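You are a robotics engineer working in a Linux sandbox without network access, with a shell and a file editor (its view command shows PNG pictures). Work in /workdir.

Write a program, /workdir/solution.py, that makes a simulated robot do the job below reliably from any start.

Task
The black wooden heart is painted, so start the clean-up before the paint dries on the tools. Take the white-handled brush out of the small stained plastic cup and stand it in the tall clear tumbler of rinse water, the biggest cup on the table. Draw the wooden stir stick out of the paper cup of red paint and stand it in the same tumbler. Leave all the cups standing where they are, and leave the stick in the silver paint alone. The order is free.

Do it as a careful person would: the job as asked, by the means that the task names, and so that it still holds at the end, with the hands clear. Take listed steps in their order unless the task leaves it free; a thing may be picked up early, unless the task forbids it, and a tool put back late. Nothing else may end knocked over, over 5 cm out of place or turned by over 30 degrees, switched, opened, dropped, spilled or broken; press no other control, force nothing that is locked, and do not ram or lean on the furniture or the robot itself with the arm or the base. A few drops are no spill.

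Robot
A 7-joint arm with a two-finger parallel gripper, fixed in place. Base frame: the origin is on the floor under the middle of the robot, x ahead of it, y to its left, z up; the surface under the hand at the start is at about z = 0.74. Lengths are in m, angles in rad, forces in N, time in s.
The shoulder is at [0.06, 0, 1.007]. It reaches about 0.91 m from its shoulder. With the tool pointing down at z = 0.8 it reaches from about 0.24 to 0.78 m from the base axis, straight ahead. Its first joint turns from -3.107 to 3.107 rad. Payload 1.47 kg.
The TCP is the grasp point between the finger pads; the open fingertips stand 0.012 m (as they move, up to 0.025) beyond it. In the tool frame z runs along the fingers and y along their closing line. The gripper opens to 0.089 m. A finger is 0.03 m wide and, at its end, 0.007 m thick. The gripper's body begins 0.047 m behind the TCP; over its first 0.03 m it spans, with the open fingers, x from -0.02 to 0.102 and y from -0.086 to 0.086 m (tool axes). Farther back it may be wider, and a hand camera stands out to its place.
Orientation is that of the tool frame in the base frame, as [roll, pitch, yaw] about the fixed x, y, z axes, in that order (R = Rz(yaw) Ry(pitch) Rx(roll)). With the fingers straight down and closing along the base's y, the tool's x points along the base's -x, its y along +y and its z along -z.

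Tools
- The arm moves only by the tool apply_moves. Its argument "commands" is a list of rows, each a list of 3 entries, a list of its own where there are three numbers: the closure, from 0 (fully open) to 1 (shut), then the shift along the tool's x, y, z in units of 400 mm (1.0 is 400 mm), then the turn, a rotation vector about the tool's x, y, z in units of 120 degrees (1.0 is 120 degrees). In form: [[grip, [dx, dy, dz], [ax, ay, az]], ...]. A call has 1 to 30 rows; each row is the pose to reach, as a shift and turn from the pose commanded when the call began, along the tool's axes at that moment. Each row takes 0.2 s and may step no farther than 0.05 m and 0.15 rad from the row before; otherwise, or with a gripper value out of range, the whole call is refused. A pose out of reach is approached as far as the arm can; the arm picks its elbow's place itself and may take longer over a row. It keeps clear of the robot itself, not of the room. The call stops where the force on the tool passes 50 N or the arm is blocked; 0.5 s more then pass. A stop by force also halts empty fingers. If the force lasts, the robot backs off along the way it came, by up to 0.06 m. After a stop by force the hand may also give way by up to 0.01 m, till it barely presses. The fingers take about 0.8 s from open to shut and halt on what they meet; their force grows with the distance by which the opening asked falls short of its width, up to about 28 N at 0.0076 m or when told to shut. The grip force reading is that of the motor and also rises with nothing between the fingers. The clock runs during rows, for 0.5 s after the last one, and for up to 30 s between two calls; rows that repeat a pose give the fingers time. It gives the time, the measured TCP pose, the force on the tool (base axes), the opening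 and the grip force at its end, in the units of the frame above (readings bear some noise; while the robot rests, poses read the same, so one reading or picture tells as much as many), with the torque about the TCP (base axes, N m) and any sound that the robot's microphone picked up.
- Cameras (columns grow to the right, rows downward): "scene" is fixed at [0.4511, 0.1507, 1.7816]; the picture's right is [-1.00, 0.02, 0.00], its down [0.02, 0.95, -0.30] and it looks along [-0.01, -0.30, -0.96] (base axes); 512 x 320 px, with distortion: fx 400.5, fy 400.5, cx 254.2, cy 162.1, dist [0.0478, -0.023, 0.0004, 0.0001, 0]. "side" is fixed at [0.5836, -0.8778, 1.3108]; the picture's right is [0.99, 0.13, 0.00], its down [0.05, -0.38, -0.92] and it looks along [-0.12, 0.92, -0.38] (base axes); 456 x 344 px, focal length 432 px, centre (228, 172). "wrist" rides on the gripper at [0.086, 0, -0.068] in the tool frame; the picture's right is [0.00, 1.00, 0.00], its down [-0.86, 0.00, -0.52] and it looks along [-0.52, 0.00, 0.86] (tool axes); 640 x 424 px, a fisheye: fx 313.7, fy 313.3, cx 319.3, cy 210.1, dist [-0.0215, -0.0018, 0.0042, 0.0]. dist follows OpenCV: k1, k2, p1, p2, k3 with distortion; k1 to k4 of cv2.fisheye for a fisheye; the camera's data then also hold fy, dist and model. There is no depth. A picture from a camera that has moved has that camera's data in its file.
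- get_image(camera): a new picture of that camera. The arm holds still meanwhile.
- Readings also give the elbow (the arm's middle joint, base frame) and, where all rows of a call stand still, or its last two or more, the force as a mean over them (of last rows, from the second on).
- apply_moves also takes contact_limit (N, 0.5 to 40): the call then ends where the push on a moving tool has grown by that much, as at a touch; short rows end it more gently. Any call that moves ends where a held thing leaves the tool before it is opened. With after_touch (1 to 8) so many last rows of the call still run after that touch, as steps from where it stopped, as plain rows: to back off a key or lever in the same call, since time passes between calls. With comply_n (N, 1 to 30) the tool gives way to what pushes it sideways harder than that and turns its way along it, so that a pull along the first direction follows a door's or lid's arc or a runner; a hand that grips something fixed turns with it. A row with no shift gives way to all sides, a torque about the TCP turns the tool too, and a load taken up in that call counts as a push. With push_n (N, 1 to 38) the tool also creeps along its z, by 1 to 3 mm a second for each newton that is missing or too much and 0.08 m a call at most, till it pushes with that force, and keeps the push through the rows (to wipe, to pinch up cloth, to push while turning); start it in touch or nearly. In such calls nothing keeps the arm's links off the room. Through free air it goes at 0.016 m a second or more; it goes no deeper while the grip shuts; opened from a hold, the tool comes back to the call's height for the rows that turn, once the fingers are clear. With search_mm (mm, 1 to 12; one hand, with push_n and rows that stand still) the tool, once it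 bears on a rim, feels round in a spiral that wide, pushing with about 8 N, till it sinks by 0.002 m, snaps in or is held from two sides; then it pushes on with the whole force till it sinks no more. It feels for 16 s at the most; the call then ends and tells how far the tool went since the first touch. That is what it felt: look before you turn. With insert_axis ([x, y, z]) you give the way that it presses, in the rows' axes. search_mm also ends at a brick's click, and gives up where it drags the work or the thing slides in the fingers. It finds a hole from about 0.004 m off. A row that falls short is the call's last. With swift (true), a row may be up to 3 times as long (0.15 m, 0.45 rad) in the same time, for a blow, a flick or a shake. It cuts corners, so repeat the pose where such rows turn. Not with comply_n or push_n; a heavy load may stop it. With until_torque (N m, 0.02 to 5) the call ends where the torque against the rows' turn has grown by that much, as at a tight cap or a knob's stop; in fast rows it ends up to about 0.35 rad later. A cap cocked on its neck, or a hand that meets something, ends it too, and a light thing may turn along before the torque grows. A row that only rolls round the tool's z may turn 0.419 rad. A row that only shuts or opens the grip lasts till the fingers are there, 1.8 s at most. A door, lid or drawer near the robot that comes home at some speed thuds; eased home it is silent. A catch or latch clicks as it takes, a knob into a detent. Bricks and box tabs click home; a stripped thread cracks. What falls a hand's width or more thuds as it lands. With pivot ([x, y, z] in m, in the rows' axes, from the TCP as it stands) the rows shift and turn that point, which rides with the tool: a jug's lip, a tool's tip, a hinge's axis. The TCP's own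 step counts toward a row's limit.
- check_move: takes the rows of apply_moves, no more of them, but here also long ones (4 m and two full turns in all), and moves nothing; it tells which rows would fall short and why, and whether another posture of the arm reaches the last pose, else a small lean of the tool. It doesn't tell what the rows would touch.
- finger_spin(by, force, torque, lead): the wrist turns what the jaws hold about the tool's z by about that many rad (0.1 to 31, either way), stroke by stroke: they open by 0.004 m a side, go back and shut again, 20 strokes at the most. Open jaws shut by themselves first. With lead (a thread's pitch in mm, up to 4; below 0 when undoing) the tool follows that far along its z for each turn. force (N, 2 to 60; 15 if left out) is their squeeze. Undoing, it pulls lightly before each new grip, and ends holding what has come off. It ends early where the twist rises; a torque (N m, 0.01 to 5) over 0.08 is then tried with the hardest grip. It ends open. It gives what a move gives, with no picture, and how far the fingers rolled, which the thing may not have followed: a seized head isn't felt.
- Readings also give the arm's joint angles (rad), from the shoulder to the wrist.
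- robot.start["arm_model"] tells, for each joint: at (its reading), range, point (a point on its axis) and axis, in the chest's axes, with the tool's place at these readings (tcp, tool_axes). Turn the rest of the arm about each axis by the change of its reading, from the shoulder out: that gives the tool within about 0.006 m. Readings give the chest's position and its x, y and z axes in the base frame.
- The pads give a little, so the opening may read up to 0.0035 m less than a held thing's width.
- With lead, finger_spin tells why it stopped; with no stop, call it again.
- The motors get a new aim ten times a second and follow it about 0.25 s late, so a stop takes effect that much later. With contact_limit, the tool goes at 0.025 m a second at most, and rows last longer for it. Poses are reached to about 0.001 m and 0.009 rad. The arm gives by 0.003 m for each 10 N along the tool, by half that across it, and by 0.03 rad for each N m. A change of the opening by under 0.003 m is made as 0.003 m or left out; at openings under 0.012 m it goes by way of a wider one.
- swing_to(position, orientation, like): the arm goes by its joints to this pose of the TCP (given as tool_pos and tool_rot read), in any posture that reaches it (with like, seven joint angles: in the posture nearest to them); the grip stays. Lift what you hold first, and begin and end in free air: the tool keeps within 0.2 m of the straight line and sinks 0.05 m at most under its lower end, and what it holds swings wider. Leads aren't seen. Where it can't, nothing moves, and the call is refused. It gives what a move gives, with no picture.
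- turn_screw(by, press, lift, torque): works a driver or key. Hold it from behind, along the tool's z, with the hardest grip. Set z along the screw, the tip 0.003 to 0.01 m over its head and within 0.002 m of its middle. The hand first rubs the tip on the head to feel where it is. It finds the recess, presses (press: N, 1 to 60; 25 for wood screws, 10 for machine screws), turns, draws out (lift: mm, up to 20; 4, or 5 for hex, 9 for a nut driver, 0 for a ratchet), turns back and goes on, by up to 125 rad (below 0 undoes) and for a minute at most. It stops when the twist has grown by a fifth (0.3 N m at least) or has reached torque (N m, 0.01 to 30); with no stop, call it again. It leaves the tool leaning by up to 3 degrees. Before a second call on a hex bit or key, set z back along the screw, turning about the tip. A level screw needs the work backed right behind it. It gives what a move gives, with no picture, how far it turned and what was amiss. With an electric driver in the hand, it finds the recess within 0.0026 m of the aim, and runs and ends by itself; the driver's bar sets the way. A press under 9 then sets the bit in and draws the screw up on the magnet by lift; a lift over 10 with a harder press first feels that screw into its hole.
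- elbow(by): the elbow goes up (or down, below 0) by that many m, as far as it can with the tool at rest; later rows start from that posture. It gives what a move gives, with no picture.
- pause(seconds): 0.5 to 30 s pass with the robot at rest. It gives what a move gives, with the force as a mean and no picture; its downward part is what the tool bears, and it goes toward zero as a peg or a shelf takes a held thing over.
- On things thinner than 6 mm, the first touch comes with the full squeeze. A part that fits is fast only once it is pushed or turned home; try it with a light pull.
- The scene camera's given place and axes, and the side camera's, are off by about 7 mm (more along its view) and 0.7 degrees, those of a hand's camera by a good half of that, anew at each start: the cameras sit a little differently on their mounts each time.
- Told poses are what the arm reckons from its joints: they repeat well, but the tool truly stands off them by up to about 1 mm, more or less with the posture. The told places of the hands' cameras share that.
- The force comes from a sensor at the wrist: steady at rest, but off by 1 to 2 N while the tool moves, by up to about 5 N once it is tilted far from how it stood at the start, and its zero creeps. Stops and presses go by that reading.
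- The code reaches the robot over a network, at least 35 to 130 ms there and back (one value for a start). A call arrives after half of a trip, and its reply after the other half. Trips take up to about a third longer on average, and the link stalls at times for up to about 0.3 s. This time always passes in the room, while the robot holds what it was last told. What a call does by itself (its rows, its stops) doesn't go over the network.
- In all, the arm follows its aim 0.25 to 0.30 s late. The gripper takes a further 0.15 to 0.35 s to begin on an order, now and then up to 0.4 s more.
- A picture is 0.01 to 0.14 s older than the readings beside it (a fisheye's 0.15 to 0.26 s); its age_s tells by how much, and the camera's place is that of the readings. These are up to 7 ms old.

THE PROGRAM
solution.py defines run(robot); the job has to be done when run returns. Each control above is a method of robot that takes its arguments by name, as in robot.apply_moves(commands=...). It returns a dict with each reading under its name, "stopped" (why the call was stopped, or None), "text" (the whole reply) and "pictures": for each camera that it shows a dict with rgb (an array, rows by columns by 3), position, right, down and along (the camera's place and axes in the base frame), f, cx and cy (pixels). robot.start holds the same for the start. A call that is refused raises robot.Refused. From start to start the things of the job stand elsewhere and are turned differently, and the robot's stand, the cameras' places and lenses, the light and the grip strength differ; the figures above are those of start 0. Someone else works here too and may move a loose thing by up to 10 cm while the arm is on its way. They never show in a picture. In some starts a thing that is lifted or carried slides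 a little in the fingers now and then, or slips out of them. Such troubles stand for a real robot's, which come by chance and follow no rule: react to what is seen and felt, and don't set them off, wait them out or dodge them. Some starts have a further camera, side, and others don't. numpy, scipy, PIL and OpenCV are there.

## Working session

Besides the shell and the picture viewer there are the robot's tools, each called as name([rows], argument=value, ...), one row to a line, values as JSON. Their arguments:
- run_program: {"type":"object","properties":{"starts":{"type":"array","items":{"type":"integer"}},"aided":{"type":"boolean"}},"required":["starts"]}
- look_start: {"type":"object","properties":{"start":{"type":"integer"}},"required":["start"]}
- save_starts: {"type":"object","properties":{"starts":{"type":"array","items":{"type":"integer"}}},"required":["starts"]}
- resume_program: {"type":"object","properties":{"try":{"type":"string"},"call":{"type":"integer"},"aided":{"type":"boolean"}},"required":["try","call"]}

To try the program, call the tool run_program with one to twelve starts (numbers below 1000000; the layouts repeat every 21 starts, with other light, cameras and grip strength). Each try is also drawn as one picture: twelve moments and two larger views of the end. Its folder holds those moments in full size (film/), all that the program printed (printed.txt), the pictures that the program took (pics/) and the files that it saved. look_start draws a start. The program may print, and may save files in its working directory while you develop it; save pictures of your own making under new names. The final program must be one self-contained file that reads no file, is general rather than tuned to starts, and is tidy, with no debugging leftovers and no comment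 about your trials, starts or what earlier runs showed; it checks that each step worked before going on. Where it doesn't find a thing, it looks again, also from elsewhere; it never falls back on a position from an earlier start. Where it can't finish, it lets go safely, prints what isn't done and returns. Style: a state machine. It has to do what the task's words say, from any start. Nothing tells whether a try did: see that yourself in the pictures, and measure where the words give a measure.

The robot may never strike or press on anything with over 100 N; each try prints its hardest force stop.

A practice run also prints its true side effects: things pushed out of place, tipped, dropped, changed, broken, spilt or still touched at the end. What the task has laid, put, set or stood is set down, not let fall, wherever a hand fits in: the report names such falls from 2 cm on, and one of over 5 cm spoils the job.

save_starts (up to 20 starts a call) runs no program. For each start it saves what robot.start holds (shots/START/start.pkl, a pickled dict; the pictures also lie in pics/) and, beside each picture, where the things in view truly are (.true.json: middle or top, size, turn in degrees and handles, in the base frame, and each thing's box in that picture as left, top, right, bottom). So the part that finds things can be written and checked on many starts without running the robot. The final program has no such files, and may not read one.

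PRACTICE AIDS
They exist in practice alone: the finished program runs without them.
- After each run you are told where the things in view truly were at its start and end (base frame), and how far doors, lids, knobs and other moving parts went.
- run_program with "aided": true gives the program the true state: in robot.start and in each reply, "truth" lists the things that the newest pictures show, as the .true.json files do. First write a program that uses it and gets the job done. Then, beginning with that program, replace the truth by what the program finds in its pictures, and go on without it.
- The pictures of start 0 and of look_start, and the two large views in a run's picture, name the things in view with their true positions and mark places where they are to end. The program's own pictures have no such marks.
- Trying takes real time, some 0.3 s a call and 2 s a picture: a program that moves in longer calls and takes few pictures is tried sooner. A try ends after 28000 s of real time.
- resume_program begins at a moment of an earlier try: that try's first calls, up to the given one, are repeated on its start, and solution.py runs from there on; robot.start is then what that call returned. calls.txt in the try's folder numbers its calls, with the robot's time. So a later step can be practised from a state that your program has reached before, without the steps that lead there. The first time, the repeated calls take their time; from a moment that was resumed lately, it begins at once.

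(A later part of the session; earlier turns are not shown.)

View /workdir/runs/022_start113/film.png

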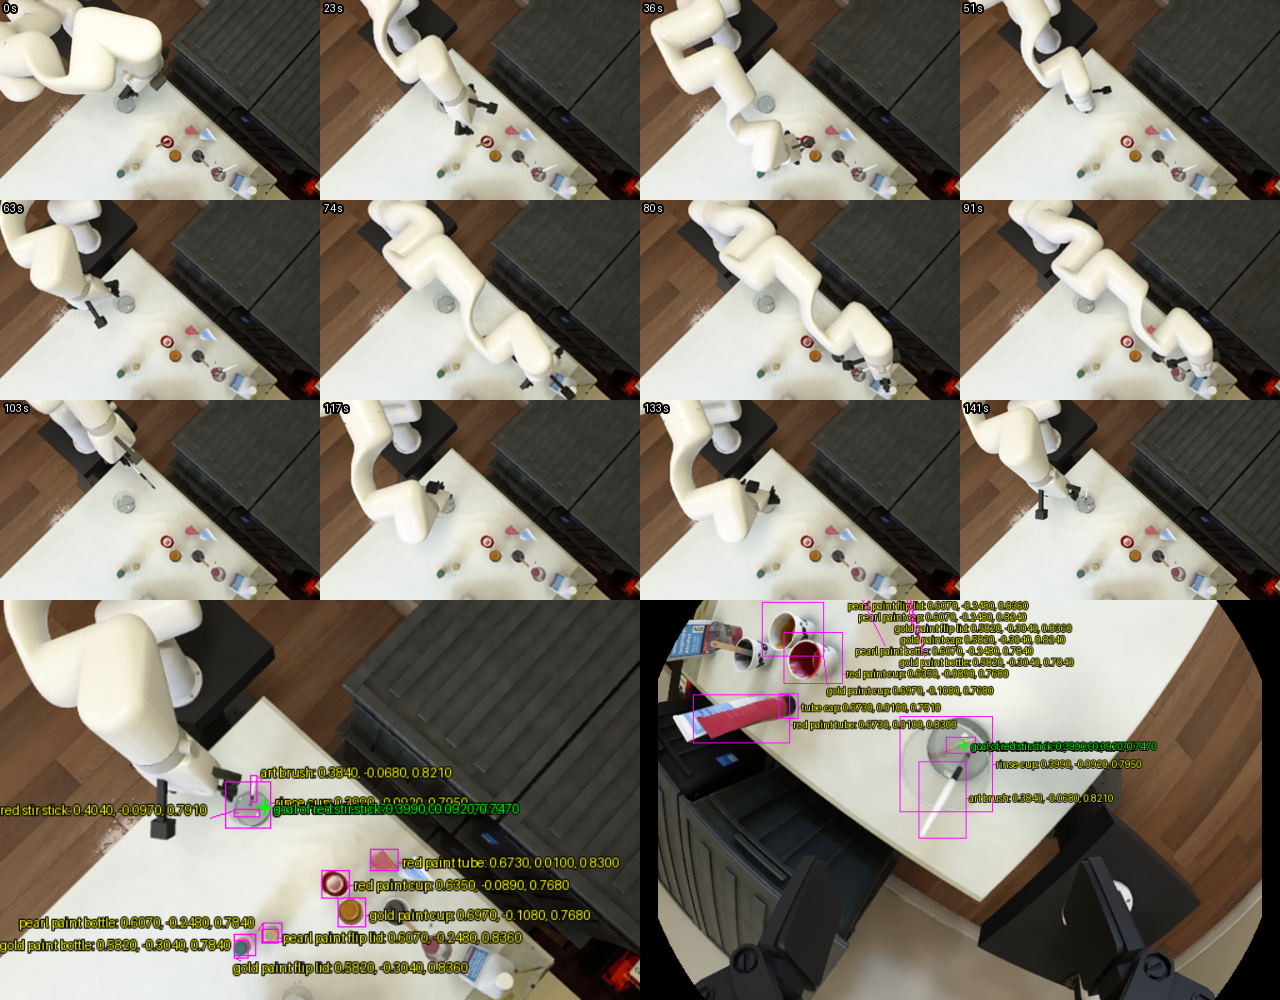

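run_program(starts=[20121,31337,40404,55555,60013,71718,123457,250001,333334,480019,654321,888887])

```text
start 20121: the program ran to its end; ended at 129 s after 74 calls; force stops 0; side effects: none; picture: runs/023_start20121/film.png
truly, at the start (base frame, m): art brush middle [0.822, -0.067, 0.814], turned 179.0 degrees; rinse cup middle [0.315, -0.122, 0.795], turned -78.0 degrees; red stir stick middle [0.577, -0.154, 0.791], turned -20.0 degrees; red paint tube middle [0.623, -0.04, 0.83], turned 173.0 degrees; texture paste tube middle [0.68, -0.011, 0.837], turned 169.0 degrees
truly, at the end (base frame, m): art brush middle [0.324, -0.131, 0.813], turned -131.0 degrees; rinse cup middle [0.315, -0.122, 0.795], turned -78.0 degrees; red stir stick middle [0.312, -0.123, 0.791], turned 176.0 degrees; pearl paint flip lid middle [0.557, -0.298, 0.836], turned to -0.0 degrees (shut 0.0, open 150.0); pearl paint cap middle [0.557, -0.298, 0.824], turned -5.0 degrees; gold paint flip lid middle [0.532, -0.354, 0.836], turned to -0.0 degrees (shut 0.0, open 150.0); gold paint cap middle [0.532, -0.354, 0.824], turned -1.0 degrees; pearl paint bottle middle [0.557, -0.298, 0.784], turned -5.0 degrees; red paint cup middle [0.585, -0.139, 0.768], turned -6.0 degrees; gold paint bottle middle [0.532, -0.354, 0.784], turned -1.0 degrees; red paint tube middle [0.623, -0.04, 0.83], turned 173.0 degrees; gold paint cup middle [0.647, -0.158, 0.768], turned -10.0 degrees
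truly, parts that move: pearl paint flip lid turns from 0 (shut) to 150 (open) degrees: -0 at the start, -0 to -0 on the way, -0 at the end; gold paint flip lid turns from 0 (shut) to 150 (open) degrees: -0 at the start, -0 to -0 on the way, -0 at the end
The stir stick stands in the tumbler.
The brush stands in the tumbler.

start 31337: the program ran to its end; ended at 127 s after 72 calls; force stops 0; side effects: none; picture: runs/023_start31337/film.png
truly, at the start (base frame, m): art brush middle [0.872, -0.067, 0.814], turned 179.0 degrees; rinse cup middle [0.383, -0.243, 0.795], turned 126.0 degrees; red stir stick middle [0.627, -0.154, 0.791], turned -20.0 degrees; red paint tube middle [0.673, -0.04, 0.83], turned 173.0 degrees
truly, at the end (base frame, m): art brush middle [0.374, -0.267, 0.82], turned -113.0 degrees; rinse cup middle [0.383, -0.243, 0.795], turned 125.0 degrees; red stir stick middle [0.379, -0.239, 0.791], turned 23.0 degrees; pearl paint flip lid middle [0.607, -0.298, 0.836], turned to -0.0 degrees (shut 0.0, open 150.0); pearl paint cap middle [0.607, -0.298, 0.824], turned -5.0 degrees; gold paint flip lid middle [0.582, -0.354, 0.836], turned to -0.0 degrees (shut 0.0, open 150.0); gold paint cap middle [0.582, -0.354, 0.824], turned -1.0 degrees; pearl paint bottle middle [0.607, -0.298, 0.784], turned -5.0 degrees; gold paint bottle middle [0.582, -0.354, 0.784], turned -1.0 degrees; red paint cup middle [0.635, -0.139, 0.768], turned -6.0 degrees; red paint tube middle [0.673, -0.04, 0.83], turned 173.0 degrees; gold paint cup middle [0.697, -0.158, 0.768], turned -10.0 degrees; tube cap middle [0.673, -0.04, 0.751], turned 173.0 degrees; texture paste tube middle [0.73, -0.011, 0.837], turned 169.0 degrees
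truly, parts that move: pearl paint flip lid turns from 0 (shut) to 150 (open) degrees: -0 at the start, -0 to -0 on the way, -0 at the end; gold paint flip lid turns from 0 (shut) to 150 (open) degrees: -0 at the start, -0 to -0 on the way, -0 at the end
The stir stick stands in the tumbler.
The brush stands in the tumbler.

start 40404: the program ran to its end; ended at 120 s after 75 calls; force stops 0; side effects: none; picture: runs/023_start40404/film.png
truly, at the start (base frame, m): art brush middle [0.822, -0.067, 0.814], turned 179.0 degrees; rinse cup middle [0.346, -0.113, 0.795], turned -153.0 degrees; red stir stick middle [0.577, -0.154, 0.791], turned -20.0 degrees; tote lid middle [0.525, 0.445, 0.886], turned -90.0 degrees
truly, at the end (base frame, m): art brush middle [0.333, -0.133, 0.819], turned -113.0 degrees; rinse cup middle [0.346, -0.113, 0.795], turned -153.0 degrees; red stir stick middle [0.343, -0.114, 0.79], turned -59.0 degrees; red paint tube middle [0.623, -0.04, 0.83], turned 173.0 degrees; red paint cup middle [0.586, -0.139, 0.768], turned -6.0 degrees; pearl paint flip lid middle [0.557, -0.298, 0.836], turned to -0.0 degrees (shut 0.0, open 150.0); pearl paint cap middle [0.557, -0.298, 0.824], turned -5.0 degrees; texture paste tube middle [0.68, -0.011, 0.837], turned 169.0 degrees; gold paint flip lid middle [0.532, -0.354, 0.836], turned to -0.0 degrees (shut 0.0, open 150.0); tube cap middle [0.623, -0.04, 0.751], turned 173.0 degrees; gold paint cap middle [0.532, -0.354, 0.824], turned -1.0 degrees; pearl paint bottle middle [0.557, -0.298, 0.784], turned -5.0 degrees; gold paint cup middle [0.647, -0.158, 0.768], turned -10.0 degrees; gold paint bottle middle [0.532, -0.354, 0.784], turned -1.0 degrees; tube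 cap middle [0.68, -0.011, 0.754], turned 169.0 degrees
truly, parts that move: pearl paint flip lid turns from 0 (shut) to 150 (open) degrees: -0 at the start, -0 to -0 on the way, -0 at the end; gold paint flip lid turns from 0 (shut) to 150 (open) degrees: -0 at the start, -0 to -0 on the way, -0 at the end
The stir stick stands in the tumbler.
The brush stands in the tumbler.

start 55555: the program ran to its end; ended at 123 s after 72 calls; force stops 0; side effects: none; picture: runs/023_start55555/film.png
truly, at the start (base frame, m): art brush middle [0.872, -0.067, 0.814], turned 179.0 degrees; rinse cup middle [0.48, -0.072, 0.795], turned -118.0 degrees; red stir stick middle [0.627, -0.154, 0.791], turned -20.0 degrees; gold paint flip lid middle [0.582, -0.354, 0.836], turned to -0.0 degrees (shut 0.0, open 150.0); gold paint cap middle [0.582, -0.354, 0.824], turned -1.0 degrees; pearl paint flip lid middle [0.607, -0.298, 0.836], turned to -0.0 degrees (shut 0.0, open 150.0); pearl paint cap middle [0.607, -0.298, 0.824], turned -5.0 degrees; gold paint bottle middle [0.582, -0.354, 0.784], turned -1.0 degrees; pearl paint bottle middle [0.607, -0.298, 0.784], turned -5.0 degrees
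truly, at the end (base frame, m): art brush middle [0.478, -0.044, 0.822], turned -115.0 degrees; rinse cup middle [0.48, -0.072, 0.795], turned -118.0 degrees; red stir stick middle [0.478, -0.075, 0.79], turned -74.0 degrees; red paint tube middle [0.673, -0.04, 0.83], turned 173.0 degrees; red paint cup middle [0.635, -0.138, 0.768], turned -6.0 degrees; pearl paint flip lid middle [0.607, -0.298, 0.836], turned to -0.0 degrees (shut 0.0, open 150.0); pearl paint cap middle [0.607, -0.298, 0.824], turned -5.0 degrees; gold paint flip lid middle [0.582, -0.354, 0.836], turned to -0.0 degrees (shut 0.0, open 150.0); gold paint cap middle [0.582, -0.354, 0.824], turned -1.0 degrees; tube cap middle [0.673, -0.04, 0.751], turned 173.0 degrees; pearl paint bottle middle [0.607, -0.298, 0.784], turned -5.0 degrees; texture paste tube middle [0.73, -0.011, 0.837], turned 169.0 degrees; gold paint cup middle [0.697, -0.158, 0.768], turned -10.0 degrees; gold paint bottle middle [0.582, -0.354, 0.784], turned -1.0 degrees; tube cap middle [0.73, -0.011, 0.754], turned 169.0 degrees
truly, parts that move: gold paint flip lid turns from 0 (shut) to 150 (open) degrees: -0 at the start, -0 to -0 on the way, -0 at the end; pearl paint flip lid turns from 0 (shut) to 150 (open) degrees: -0 at the start, -0 to -0 on the way, -0 at the end
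The stir stick stands in the tumbler.
The brush stands in the tumbler.

start 60013: the program ran to its end; ended at 127 s after 73 calls; force stops 0; side effects: none; picture: runs/023_start60013/film.png
truly, at the start (base frame, m): art brush middle [0.822, -0.117, 0.814], turned 179.0 degrees; rinse cup middle [0.321, -0.151, 0.795], turned -2.0 degrees; red stir stick middle [0.577, -0.204, 0.791], turned -20.0 degrees; red paint tube middle [0.623, -0.09, 0.83], turned 173.0 degrees; texture paste tube middle [0.68, -0.061, 0.837], turned 169.0 degrees; red paint cup middle [0.585, -0.189, 0.768], turned -6.0 degrees; pearl paint flip lid middle [0.557, -0.348, 0.836], turned to -0.0 degrees (shut 0.0, open 150.0); tube cap middle [0.623, -0.09, 0.751], turned 173.0 degrees; pearl paint cap middle [0.557, -0.348, 0.824], turned -5.0 degrees; gold paint cup middle [0.647, -0.208, 0.768], turned -10.0 degrees; tube cap middle [0.68, -0.061, 0.754], turned 169.0 degrees; gold paint flip lid middle [0.532, -0.404, 0.836], turned to -0.0 degrees (shut 0.0, open 150.0); pearl paint bottle middle [0.557, -0.348, 0.784], turned -5.0 degrees; gold paint cap middle [0.532, -0.404, 0.824], turned -1.0 degrees; silver stir stick middle [0.732, -0.146, 0.791], turned 87.0 degrees; silver paint cup middle [0.714, -0.145, 0.768], turned -14.0 degrees
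truly, at the end (base frame, m): art brush middle [0.335, -0.126, 0.822], turned -146.0 degrees; rinse cup middle [0.321, -0.151, 0.795], turned -2.0 degrees; red stir stick middle [0.318, -0.152, 0.79], turned -96.0 degrees; pearl paint flip lid middle [0.557, -0.348, 0.836], turned to -0.0 degrees (shut 0.0, open 150.0); pearl paint cap middle [0.557, -0.348, 0.824], turned -5.0 degrees; red paint tube middle [0.623, -0.09, 0.83], turned 173.0 degrees; red paint cup middle [0.587, -0.189, 0.768], turned -9.0 degrees; gold paint flip lid middle [0.532, -0.404, 0.836], turned to -0.0 degrees (shut 0.0, open 150.0); gold paint cap middle [0.532, -0.404, 0.824], turned -1.0 degrees; pearl paint bottle middle [0.557, -0.348, 0.784], turned -5.0 degrees
truly, parts that move: pearl paint flip lid turns from 0 (shut) to 150 (open) degrees: -0 at the start, -0 to -0 on the way, -0 at the end; gold paint flip lid turns from 0 (shut) to 150 (open) degrees: -0 at the start, -0 to -0 on the way, -0 at the end
The stir stick stands in the tumbler.
The brush stands in the tumbler.

start 71718: the program ran to its end; ended at 122 s after 72 calls; force stops 0; side effects: none; picture: runs/023_start71718/film.png
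truly, at the start (base frame, m): art brush middle [0.822, -0.067, 0.814], turned 179.0 degrees; rinse cup middle [0.315, -0.122, 0.795], turned -78.0 degrees; red stir stick middle [0.577, -0.154, 0.791], turned -20.0 degrees; red paint tube middle [0.623, -0.04, 0.83], turned 173.0 degrees; red paint cup middle [0.585, -0.139, 0.768], turned -6.0 degrees; pearl paint flip lid middle [0.557, -0.298, 0.836], turned to -0.0 degrees (shut 0.0, open 150.0); pearl paint cap middle [0.557, -0.298, 0.824], turned -5.0 degrees; texture paste tube middle [0.68, -0.011, 0.837], turned 169.0 degrees; tube cap middle [0.623, -0.04, 0.751], turned 173.0 degrees; gold paint flip lid middle [0.532, -0.354, 0.836], turned to -0.0 degrees (shut 0.0, open 150.0); gold paint cap middle [0.532, -0.354, 0.824], turned -1.0 degrees; gold paint cup middle [0.647, -0.158, 0.768], turned -10.0 degrees; pearl paint bottle middle [0.557, -0.298, 0.784], turned -5.0 degrees; tube cap middle [0.68, -0.011, 0.754], turned 169.0 degrees; gold paint bottle middle [0.532, -0.354, 0.784], turned -1.0 degrees; silver stir stick middle [0.732, -0.096, 0.791], turned 87.0 degrees
truly, at the end (base frame, m): art brush middle [0.33, -0.12, 0.814], turned -80.0 degrees; rinse cup middle [0.315, -0.122, 0.795], turned -78.0 degrees; red stir stick middle [0.312, -0.123, 0.79], turned -80.0 degrees; pearl paint flip lid middle [0.557, -0.298, 0.836], turned to -0.0 degrees (shut 0.0, open 150.0); pearl paint cap middle [0.557, -0.298, 0.824], turned -5.0 degrees; red paint cup middle [0.585, -0.139, 0.768], turned -6.0 degrees; red paint tube middle [0.623, -0.04, 0.83], turned 173.0 degrees; gold paint flip lid middle [0.532, -0.354, 0.836], turned to -0.0 degrees (shut 0.0, open 150.0); gold paint cap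 middle [0.532, -0.354, 0.824], turned -1.0 degrees; pearl paint bottle middle [0.557, -0.298, 0.784], turned -5.0 degrees; gold paint bottle middle [0.532, -0.354, 0.784], turned -1.0 degrees
truly, parts that move: pearl paint flip lid turns from 0 (shut) to 150 (open) degrees: -0 at the start, -0 to -0 on the way, -0 at the end; gold paint flip lid turns from 0 (shut) to 150 (open) degrees: -0 at the start, -0 to -0 on the way, -0 at the end
The stir stick stands in the tumbler.
The brush stands in the tumbler.

start 123457: the program ran to its end; ended at 121 s after 72 calls; force stops 0; side effects: none; picture: runs/023_start123457/film.png
truly, at the start (base frame, m): art brush middle [0.822, -0.117, 0.814], turned 179.0 degrees; rinse cup middle [0.417, -0.539, 0.795], turned 153.0 degrees; red stir stick middle [0.577, -0.204, 0.791], turned -20.0 degrees; gold paint flip lid middle [0.532, -0.404, 0.836], turned to -0.0 degrees (shut 0.0, open 150.0); gold paint cap middle [0.532, -0.404, 0.824], turned -1.0 degrees; pearl paint flip lid middle [0.557, -0.348, 0.836], turned to -0.0 degrees (shut 0.0, open 150.0); pearl paint cap middle [0.557, -0.348, 0.824], turned -5.0 degrees; gold paint bottle middle [0.532, -0.404, 0.784], turned -1.0 degrees; pearl paint bottle middle [0.557, -0.348, 0.784], turned -5.0 degrees
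truly, at the end (base frame, m): art brush middle [0.394, -0.552, 0.821], turned 158.0 degrees; rinse cup middle [0.417, -0.539, 0.795], turned 153.0 degrees; red stir stick middle [0.42, -0.542, 0.791], turned -109.0 degrees; gold paint flip lid middle [0.532, -0.404, 0.836], turned to -0.0 degrees (shut 0.0, open 150.0); gold paint cap middle [0.532, -0.404, 0.824], turned -1.0 degrees; pearl paint flip lid middle [0.557, -0.348, 0.836], turned to -0.0 degrees (shut 0.0, open 150.0); pearl paint cap middle [0.557, -0.348, 0.824], turned -5.0 degrees; gold paint bottle middle [0.532, -0.404, 0.784], turned -1.0 degrees; pearl paint bottle middle [0.557, -0.348, 0.784], turned -5.0 degrees; portion cup middle [0.694, -0.421, 0.766], turned 161.0 degrees; portion cup middle [0.691, -0.549, 0.766], turned 157.0 degrees; red paint cup middle [0.585, -0.188, 0.768], turned -5.0 degrees; painted heart middle [0.747, -0.507, 0.795], turned -90.0 degrees; gold paint cup middle [0.647, -0.208, 0.768], turned -10.0 degrees
truly, parts that move: gold paint flip lid turns from 0 (shut) to 150 (open) degrees: -0 at the start, -0 to -0 on the way, -0 at the end; pearl paint flip lid turns from 0 (shut) to 150 (open) degrees: -0 at the start, -0 to -0 on the way, -0 at the end
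The stir stick stands in the tumbler.
The brush stands in the tumbler.

start 250001: the program ran to its end; ended at 129 s after 79 calls; force stops 0; side effects: none; picture: runs/023_start250001/film.png
truly, at the start (base frame, m): art brush middle [0.822, -0.117, 0.814], turned 179.0 degrees; rinse cup middle [0.408, -0.625, 0.795], turned -163.0 degrees; red stir stick middle [0.577, -0.204, 0.791], turned -20.0 degrees; gold paint flip lid middle [0.532, -0.404, 0.836], turned to -0.0 degrees (shut 0.0, open 150.0); gold paint cap middle [0.532, -0.404, 0.824], turned -1.0 degrees
truly, at the end (base frame, m): art brush middle [0.396, -0.623, 0.813], turned 129.0 degrees; rinse cup middle [0.408, -0.625, 0.795], turned -163.0 degrees; red stir stick middle [0.402, -0.63, 0.79], turned 60.0 degrees; gold paint flip lid middle [0.532, -0.404, 0.836], turned to -0.0 degrees (shut 0.0, open 150.0); gold paint cap middle [0.532, -0.404, 0.824], turned -1.0 degrees; gold paint bottle middle [0.532, -0.404, 0.784], turned -1.0 degrees; pearl paint flip lid middle [0.557, -0.348, 0.836], turned to -0.0 degrees (shut 0.0, open 150.0); pearl paint cap middle [0.557, -0.348, 0.824], turned -5.0 degrees; craft brush middle [0.448, -0.878, 0.744], turned 180.0 degrees; pearl paint bottle middle [0.557, -0.348, 0.784], turned -5.0 degrees; portion cup middle [0.691, -0.549, 0.766], turned 157.0 degrees; portion cup middle [0.694, -0.421, 0.766], turned 161.0 degrees
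truly, parts that move: gold paint flip lid turns from 0 (shut) to 150 (open) degrees: -0 at the start, -0 to -0 on the way, -0 at the end; pearl paint flip lid turns from 0 (shut) to 150 (open) degrees: -0 at the start, -0 to -0 on the way, -0 at the end
The stir stick stands in the tumbler.
The brush stands in the tumbler.

start 333334: the program ran to its end; ended at 124 s after 76 calls; force stops 0; side effects: none; picture: runs/023_start333334/film.png
truly, at the start (base frame, m): art brush middle [0.822, -0.117, 0.814], turned 179.0 degrees; rinse cup middle [0.309, -0.179, 0.795], turned -164.0 degrees; red stir stick middle [0.577, -0.204, 0.791], turned -20.0 degrees
truly, at the end (base frame, m): art brush middle [0.33, -0.183, 0.818], turned -137.0 degrees; rinse cup middle [0.309, -0.179, 0.795], turned -164.0 degrees; red stir stick middle [0.306, -0.182, 0.79], turned -95.0 degrees; pearl paint flip lid middle [0.557, -0.348, 0.836], turned to -0.0 degrees (shut 0.0, open 150.0); pearl paint cap middle [0.557, -0.348, 0.824], turned -5.0 degrees; gold paint flip lid middle [0.532, -0.404, 0.836], turned to -0.0 degrees (shut 0.0, open 150.0); gold paint cap middle [0.532, -0.404, 0.824], turned -1.0 degrees; pearl paint bottle middle [0.557, -0.348, 0.784], turned -5.0 degrees; red paint cup middle [0.588, -0.189, 0.768], turned -10.0 degrees; gold paint bottle middle [0.532, -0.404, 0.784], turned -1.0 degrees; red paint tube middle [0.623, -0.09, 0.83], turned 173.0 degrees; gold paint cup middle [0.647, -0.208, 0.768], turned -10.0 degrees
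truly, parts that move: pearl paint flip lid turns from 0 (shut) to 150 (open) degrees: -0 at the start, -0 to -0 on the way, -0 at the end; gold paint flip lid turns from 0 (shut) to 150 (open) degrees: -0 at the start, -0 to -0 on the way, -0 at the end
The stir stick stands in the tumbler.
The brush stands in the tumbler.

start 480019: the program ran to its end; ended at 218 s after 135 calls; force stops 0; side effects: none; picture: runs/023_start480019/film.png
truly, at the start (base frame, m): art brush middle [0.822, -0.117, 0.814], turned 179.0 degrees; rinse cup middle [0.309, -0.179, 0.795], turned -164.0 degrees; red stir stick middle [0.577, -0.204, 0.791], turned -20.0 degrees; pearl paint flip lid middle [0.557, -0.348, 0.836], turned to -0.0 degrees (shut 0.0, open 150.0); gold paint flip lid middle [0.532, -0.404, 0.836], turned to -0.0 degrees (shut 0.0, open 150.0); pearl paint cap middle [0.557, -0.348, 0.824], turned -5.0 degrees; gold paint cap middle [0.532, -0.404, 0.824], turned -1.0 degrees; pearl paint bottle middle [0.557, -0.348, 0.784], turned -5.0 degrees; gold paint bottle middle [0.532, -0.404, 0.784], turned -1.0 degrees; red paint cup middle [0.585, -0.189, 0.768], turned -6.0 degrees; red paint tube middle [0.623, -0.09, 0.83], turned 173.0 degrees; gold paint cup middle [0.647, -0.208, 0.768], turned -10.0 degrees; texture paste tube middle [0.68, -0.061, 0.837], turned 169.0 degrees
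truly, at the end (base frame, m): art brush middle [0.822, -0.117, 0.814], turned 179.0 degrees; rinse cup middle [0.309, -0.179, 0.795], turned -164.0 degrees; red stir stick middle [0.306, -0.18, 0.79], turned -63.0 degrees; alcohol bottle cap middle [0.913, -0.11, 0.902], turned -77.0 degrees; texture paste tube middle [0.68, -0.061, 0.837], turned 169.0 degrees; alcohol bottle middle [0.913, -0.11, 0.823], turned -77.0 degrees; silver stir stick middle [0.732, -0.146, 0.791], turned 87.0 degrees; stained cup middle [0.822, -0.142, 0.771], turned -21.0 degrees; red paint tube middle [0.623, -0.09, 0.83], turned 173.0 degrees; silver paint cup middle [0.714, -0.145, 0.768], turned -14.0 degrees; tube cap middle [0.68, -0.061, 0.754], turned 169.0 degrees; gold paint cup middle [0.647, -0.208, 0.768], turned -10.0 degrees; tube cap middle [0.623, -0.09, 0.751], turned 173.0 degrees; red paint cup middle [0.585, -0.188, 0.768], turned -4.0 degrees; pearl paint flip lid middle [0.557, -0.348, 0.836], turned to -0.0 degrees (shut 0.0, open 150.0); portion cup middle [0.805, -0.412, 0.766], turned 152.0 degrees
truly, parts that move: pearl paint flip lid turns from 0 (shut) to 150 (open) degrees: -0 at the start, -0 to -0 on the way, -0 at the end; gold paint flip lid turns from 0 (shut) to 150 (open) degrees: -0 at the start, -0 to -0 on the way, -0 at the end
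Leaving the brush: too many attempts.
The stir stick stands in the tumbler.
NOT DONE: the brush is not seen standing in the tumbler.

start 654321: the program ran to its end; ended at 121 s after 73 calls; force stops 0; side effects: none; picture: runs/023_start654321/film.png
truly, at the start (base frame, m): art brush middle [0.822, -0.067, 0.814], turned 179.0 degrees; rinse cup middle [0.315, -0.122, 0.795], turned -78.0 degrees; red stir stick middle [0.577, -0.154, 0.791], turned -20.0 degrees; gold paint flip lid middle [0.532, -0.354, 0.836], turned to -0.0 degrees (shut 0.0, open 150.0); gold paint cap middle [0.532, -0.354, 0.824], turned -1.0 degrees; pearl paint flip lid middle [0.557, -0.298, 0.836], turned to -0.0 degrees (shut 0.0, open 150.0); pearl paint cap middle [0.557, -0.298, 0.824], turned -5.0 degrees; gold paint bottle middle [0.532, -0.354, 0.784], turned -1.0 degrees; pearl paint bottle middle [0.557, -0.298, 0.784], turned -5.0 degrees
truly, at the end (base frame, m): art brush middle [0.327, -0.095, 0.822], turned -146.0 degrees; rinse cup middle [0.315, -0.122, 0.795], turned -78.0 degrees; red stir stick middle [0.312, -0.126, 0.791], turned -174.0 degrees; pearl paint flip lid middle [0.557, -0.298, 0.836], turned to -0.0 degrees (shut 0.0, open 150.0); pearl paint cap middle [0.557, -0.298, 0.824], turned -5.0 degrees; gold paint flip lid middle [0.532, -0.354, 0.836], turned to -0.0 degrees (shut 0.0, open 150.0); gold paint cap middle [0.532, -0.354, 0.824], turned -1.0 degrees; red paint cup middle [0.585, -0.139, 0.768], turned -6.0 degrees; red paint tube middle [0.623, -0.04, 0.83], turned 173.0 degrees; pearl paint bottle middle [0.557, -0.298, 0.784], turned -5.0 degrees; gold paint bottle middle [0.532, -0.354, 0.784], turned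 -1.0 degrees
truly, parts that move: gold paint flip lid turns from 0 (shut) to 150 (open) degrees: -0 at the start, -0 to -0 on the way, -0 at the end; pearl paint flip lid turns from 0 (shut) to 150 (open) degrees: -0 at the start, -0 to -0 on the way, -0 at the end
The stir stick stands in the tumbler.
The brush stands in the tumbler.

start 888887: the program ran to its end; ended at 113 s after 72 calls; force stops 0; side effects: none; picture: runs/023_start888887/film.png
truly, at the start (base frame, m): art brush middle [0.822, -0.017, 0.814], turned 179.0 degrees; rinse cup middle [0.296, -0.009, 0.795], turned 76.0 degrees; red stir stick middle [0.577, -0.104, 0.791], turned -20.0 degrees; red paint tube middle [0.623, 0.01, 0.83], turned 173.0 degrees; texture paste tube middle [0.68, 0.039, 0.837], turned 169.0 degrees; red paint cup middle [0.585, -0.089, 0.768], turned -6.0 degrees; tube cap middle [0.623, 0.01, 0.751], turned 173.0 degrees; pearl paint flip lid middle [0.557, -0.248, 0.836], turned to -0.0 degrees (shut 0.0, open 150.0); tube cap middle [0.68, 0.039, 0.754], turned 169.0 degrees; pearl paint cap middle [0.557, -0.248, 0.824], turned -5.0 degrees; gold paint cup middle [0.647, -0.108, 0.768], turned -10.0 degrees; silver stir stick middle [0.732, -0.046, 0.791], turned 87.0 degrees; silver paint cup middle [0.714, -0.045, 0.768], turned -14.0 degrees
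truly, at the end (base frame, m): art brush middle [0.302, 0.002, 0.813], turned -126.0 degrees; rinse cup middle [0.296, -0.009, 0.795], turned 76.0 degrees; red stir stick middle [0.283, -0.016, 0.796], turned -53.0 degrees; red paint tube middle [0.623, 0.01, 0.83], turned 173.0 degrees; red paint cup middle [0.585, -0.089, 0.768], turned -6.0 degrees
truly, parts that move: pearl paint flip lid turns from 0 (shut) to 150 (open) degrees: -0 at the start, -0 to -0 on the way, -0 at the end; gold paint flip lid turns from 0 (shut) to 150 (open) degrees: -0 at the start, -0 to -0 on the way, -0 at the end
The stir stick stands in the tumbler.
The brush stands in the tumbler.
```

View /workdir/runs/023_start480019/film.png

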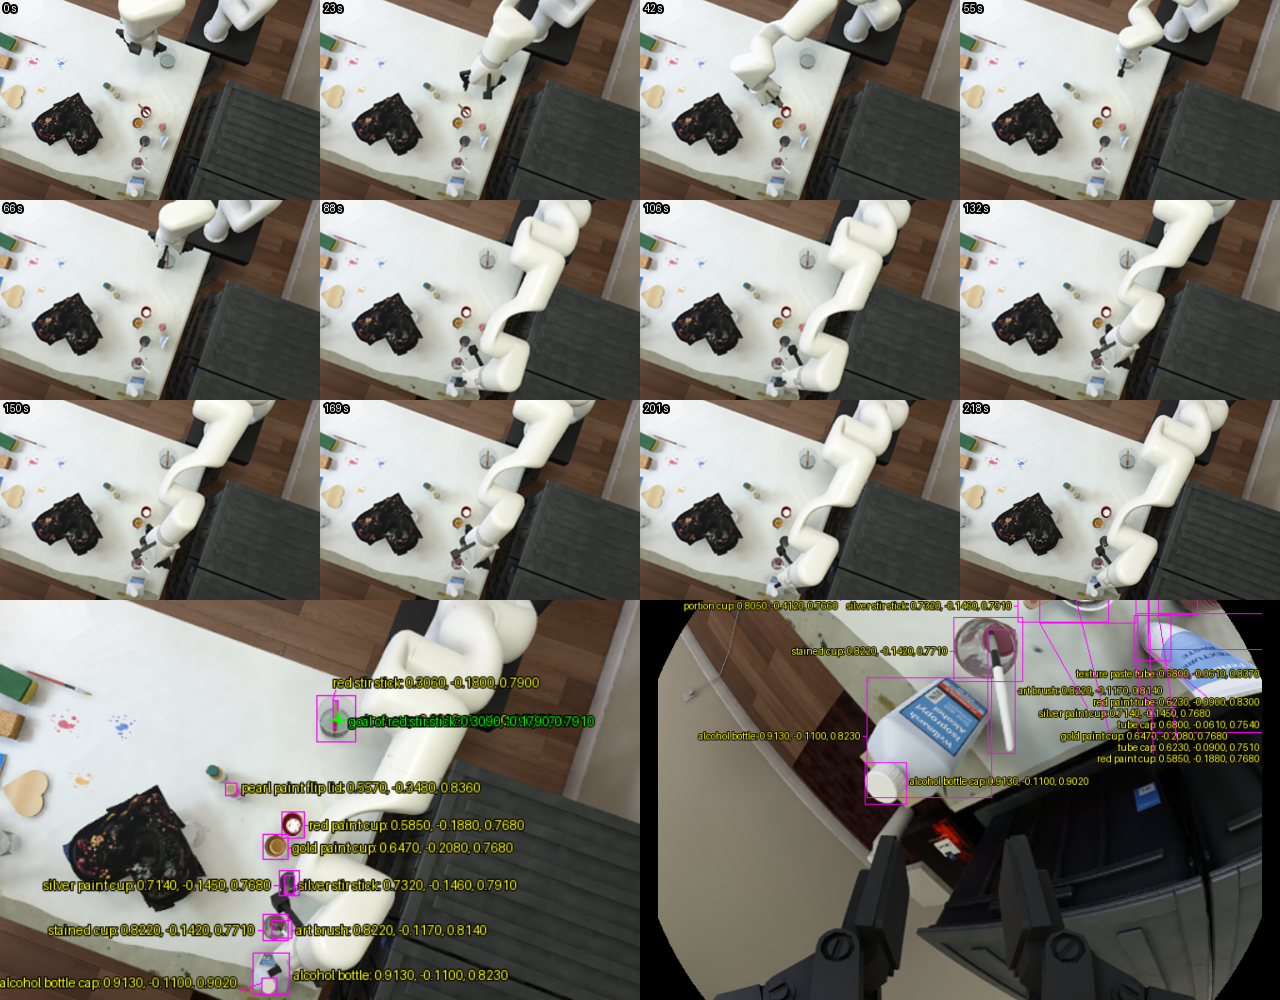

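```bash
cd /workdir && ls -la . dev src runs/023_start480019 && ls runs/023_start480019/pics | wc -l && cut -c1-170 runs/023_start480019/calls.txt
```

```text
.:
total 88
drwxr-xr-x   9 agent agent  4096 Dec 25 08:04 .
drwxr-xr-x  22 root  root   4096 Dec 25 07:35 ..
drwxr-xr-x   3 agent agent  4096 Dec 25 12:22 dev
drwxr-xr-x   2 agent agent  4096 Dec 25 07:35 pics
drwxr-xr-x 142 agent agent  4096 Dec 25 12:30 runs
drwxr-xr-x  42 agent agent  4096 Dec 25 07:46 shots
-rw-r--r--   1 agent agent 51162 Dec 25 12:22 solution.py
drwxr-xr-x   2 agent agent  4096 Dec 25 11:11 src
drwxr-xr-x   3 agent agent  4096 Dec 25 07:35 start0
drwxr-xr-x   2 agent agent  4096 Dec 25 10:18 v

dev:
total 208
drwxr-xr-x 3 agent agent  4096 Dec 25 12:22 .
drwxr-xr-x 9 agent agent  4096 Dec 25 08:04 ..
-rw-r--r-- 1 agent agent   574 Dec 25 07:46 a.py
-rw-r--r-- 1 agent agent   384 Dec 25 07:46 b.py
-rw-r--r-- 1 agent agent  1936 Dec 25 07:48 base.py
-rw-r--r-- 1 agent agent  3849 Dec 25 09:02 bench.py
-rw-r--r-- 1 agent agent   299 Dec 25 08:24 build.py
-rw-r--r-- 1 agent agent   215 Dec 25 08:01 c.py
-rw-r--r-- 1 agent agent  1522 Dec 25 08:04 collect.py
-rw-r--r-- 1 agent agent  1510 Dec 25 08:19 common.py
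-rw-r--r-- 1 agent agent  1251 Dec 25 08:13 d.py
-rw-r--r-- 1 agent agent  1140 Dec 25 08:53 drop_collect.py
-rw-r--r-- 1 agent agent  1793 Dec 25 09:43 e.py
-rw-r--r-- 1 agent agent   135 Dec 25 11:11 ed.py
-rw-r--r-- 1 agent agent  2019 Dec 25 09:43 f.py
-rw-r--r-- 1 agent agent   721 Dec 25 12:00 fake.py
-rw-r--r-- 1 agent agent  1486 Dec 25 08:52 g.py
-rw-r--r-- 1 agent agent   424 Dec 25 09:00 h.py
-rw-r--r-- 1 agent agent   345 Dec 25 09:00 l.py
-rw-r--r-- 1 agent agent  1873 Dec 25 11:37 pinch.py
-rwxr-xr-x 1 agent agent   351 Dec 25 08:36 s.sh
-rw-r--r-- 1 agent agent  3969 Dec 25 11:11 shim.py
-rw-r--r-- 1 agent agent   971 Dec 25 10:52 slides.py
-rw-r--r-- 1 agent agent   602 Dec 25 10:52 slip.py
-rw-r--r-- 1 agent agent   572 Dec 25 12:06 slip2.py
-rw-r--r-- 1 agent agent 51162 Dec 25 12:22 solution_v1.py
drwxr-xr-x 2 agent agent  4096 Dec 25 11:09 src_015
-rw-r--r-- 1 agent agent   964 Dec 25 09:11 t.py
-rw-r--r-- 1 agent agent  3321 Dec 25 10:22 t10.py
-rw-r--r-- 1 agent agent   971 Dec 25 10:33 t11.py
-rw-r--r-- 1 agent agent   402 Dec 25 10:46 t12.py
-rw-r--r-- 1 agent agent  1054 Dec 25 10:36 t13.py
-rw-r--r-- 1 agent agent   583 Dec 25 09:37 t2.py
-rw-r--r-- 1 agent agent   887 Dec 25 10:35 t3.py
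-rw-r--r-- 1 agent agent  1162 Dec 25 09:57 t4.py
-rw-r--r-- 1 agent agent  1219 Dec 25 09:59 t5.py
-rw-r--r-- 1 agent agent  1025 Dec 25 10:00 t6.py
-rw-r--r-- 1 agent agent   699 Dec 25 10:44 t7.py
-rw-r--r-- 1 agent agent  1087 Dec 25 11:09 t8.py
-rw-r--r-- 1 agent agent  1495 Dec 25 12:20 t9.py

runs/023_start480019:
total 1516
drwxr-xr-x   4 agent agent    4096 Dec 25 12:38 .
drwxr-xr-x 142 agent agent    4096 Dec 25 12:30 ..
-rw-r--r--   1 agent agent    2795 Jan  1  1970 calls.txt
drwxr-xr-x   2 agent agent    4096 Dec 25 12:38 film
-rw-r--r--   1 agent agent 1470910 Jan  1  1970 film.png
drwxr-xr-x   2 agent agent    4096 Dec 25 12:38 pics
-rw-r--r--   1 agent agent     133 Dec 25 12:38 printed.txt
-rw-r--r--   1 agent agent   51162 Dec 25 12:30 solution.py

src:
total 68
drwxr-xr-x 2 agent agent  4096 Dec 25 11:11 .
drwxr-xr-x 9 agent agent  4096 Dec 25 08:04 ..
-rw-r--r-- 1 agent agent  4247 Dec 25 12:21 10_geom.py
-rw-r--r-- 1 agent agent  3587 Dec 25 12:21 20_arm.py
-rw-r--r-- 1 agent agent  7783 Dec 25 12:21 30_view.py
-rw-r--r-- 1 agent agent 13748 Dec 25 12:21 40_find.py
-rw-r--r-- 1 agent agent  8013 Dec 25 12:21 50_plan.py
-rw-r--r-- 1 agent agent 13774 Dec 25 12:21 60_job.py
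84
1 3.5 s swing_to
2 3.6 s get_image
3 6.3 s swing_to
4 6.4 s get_image
5 7.9 s swing_to
6 8.0 s get_image
7 10.3 s swing_to
8 10.4 s get_image
9 23.2 s swing_to
10 23.3 s get_image
11 25.2 s swing_to
12 25.3 s get_image
13 27.1 s swing_to
14 27.2 s get_image
15 29.9 s swing_to
16 29.9 s get_image
17 32.9 s swing_to
18 33.0 s check_move
19 34.8 s apply_moves
20 36.3 s apply_moves
21 36.4 s get_image
22 37.2 s apply_moves
23 38.8 s apply_moves
24 40.4 s apply_moves
25 42.4 s apply_moves
26 44.3 s apply_moves
27 45.3 s check_move
28 48.0 s apply_moves
29 48.1 s get_image
30 49.6 s apply_moves
31 49.7 s get_image
32 54.8 s apply_moves
33 58.6 s apply_moves
34 58.7 s get_image
35 60.4 s apply_moves
36 62.2 s apply_moves
37 63.6 s apply_moves
38 65.6 s apply_moves
39 67.1 s swing_to
40 67.2 s get_image
41 69.0 s swing_to
42 72.9 s swing_to
43 73.0 s get_image
44 75.2 s swing_to
45 75.3 s get_image
46 79.5 s swing_to
47 79.5 s get_image
48 82.1 s swing_to
49 82.1 s get_image
50 88.4 s swing_to
51 88.5 s check_move
52 90.2 s apply_moves
53 91.4 s apply_moves
54 91.5 s get_image
55 93.2 s apply_moves
56 95.0 s apply_moves
57 97.8 s swing_to
58 97.9 s get_image
59 99.6 s swing_to
60 99.7 s get_image
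61 105.8 s swing_to
62 105.9 s check_move
63 107.7 s apply_moves
64 109.1 s apply_moves
65 109.2 s get_image
66 110.6 s apply_moves
67 112.2 s apply_moves
68 115.0 s swing_to
69 115.1 s get_image
70 116.9 s swing_to
71 117.0 s get_image
72 123.3 s swing_to
73 123.4 s check_move
74 125.0 s apply_moves
75 126.3 s apply_moves
76 126.4 s get_image
77 127.8 s apply_moves
78 129.7 s apply_moves
79 132.5 s swing_to
80 132.7 s get_image
81 134.4 s swing_to
82 134.5 s get_image
83 141.0 s swing_to
84 141.1 s check_move
85 142.9 s apply_moves
86 144.2 s apply_moves
87 144.3 s get_image
88 145.9 s apply_moves
89 147.5 s apply_moves
90 150.3 s swing_to
91 150.4 s get_image
92 152.2 s swing_to
93 152.2 s get_image
94 158.6 s swing_to
95 158.7 s check_move
96 160.7 s apply_moves
97 162.6 s apply_moves
98 162.7 s get_image
99 164.1 s apply_moves
100 166.7 s apply_moves
101 169.5 s swing_to
102 169.6 s get_image
103 171.3 s swing_to
104 171.4 s get_image
105 178.0 s swing_to
106 178.1 s check_move
107 179.9 s apply_moves
108 181.2 s apply_moves
109 181.3 s get_image
110 182.7 s apply_moves
111 184.9 s apply_moves
112 187.7 s swing_to
113 187.8 s get_image
114 189.6 s swing_to
115 189.6 s get_image
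116 195.8 s swing_to
117 195.8 s check_move
118 197.8 s apply_moves
119 199.2 s apply_moves
120 199.2 s get_image
121 200.7 s apply_moves
122 202.9 s apply_moves
123 205.3 s swing_to
124 205.3 s get_image
125 207.1 s swing_to
126 207.2 s get_image
127 213.2 s swing_to
128 213.3 s check_move
129 215.1 s apply_moves
130 216.5 s apply_moves
131 216.6 s get_image
132 218.2 s apply_moves
```

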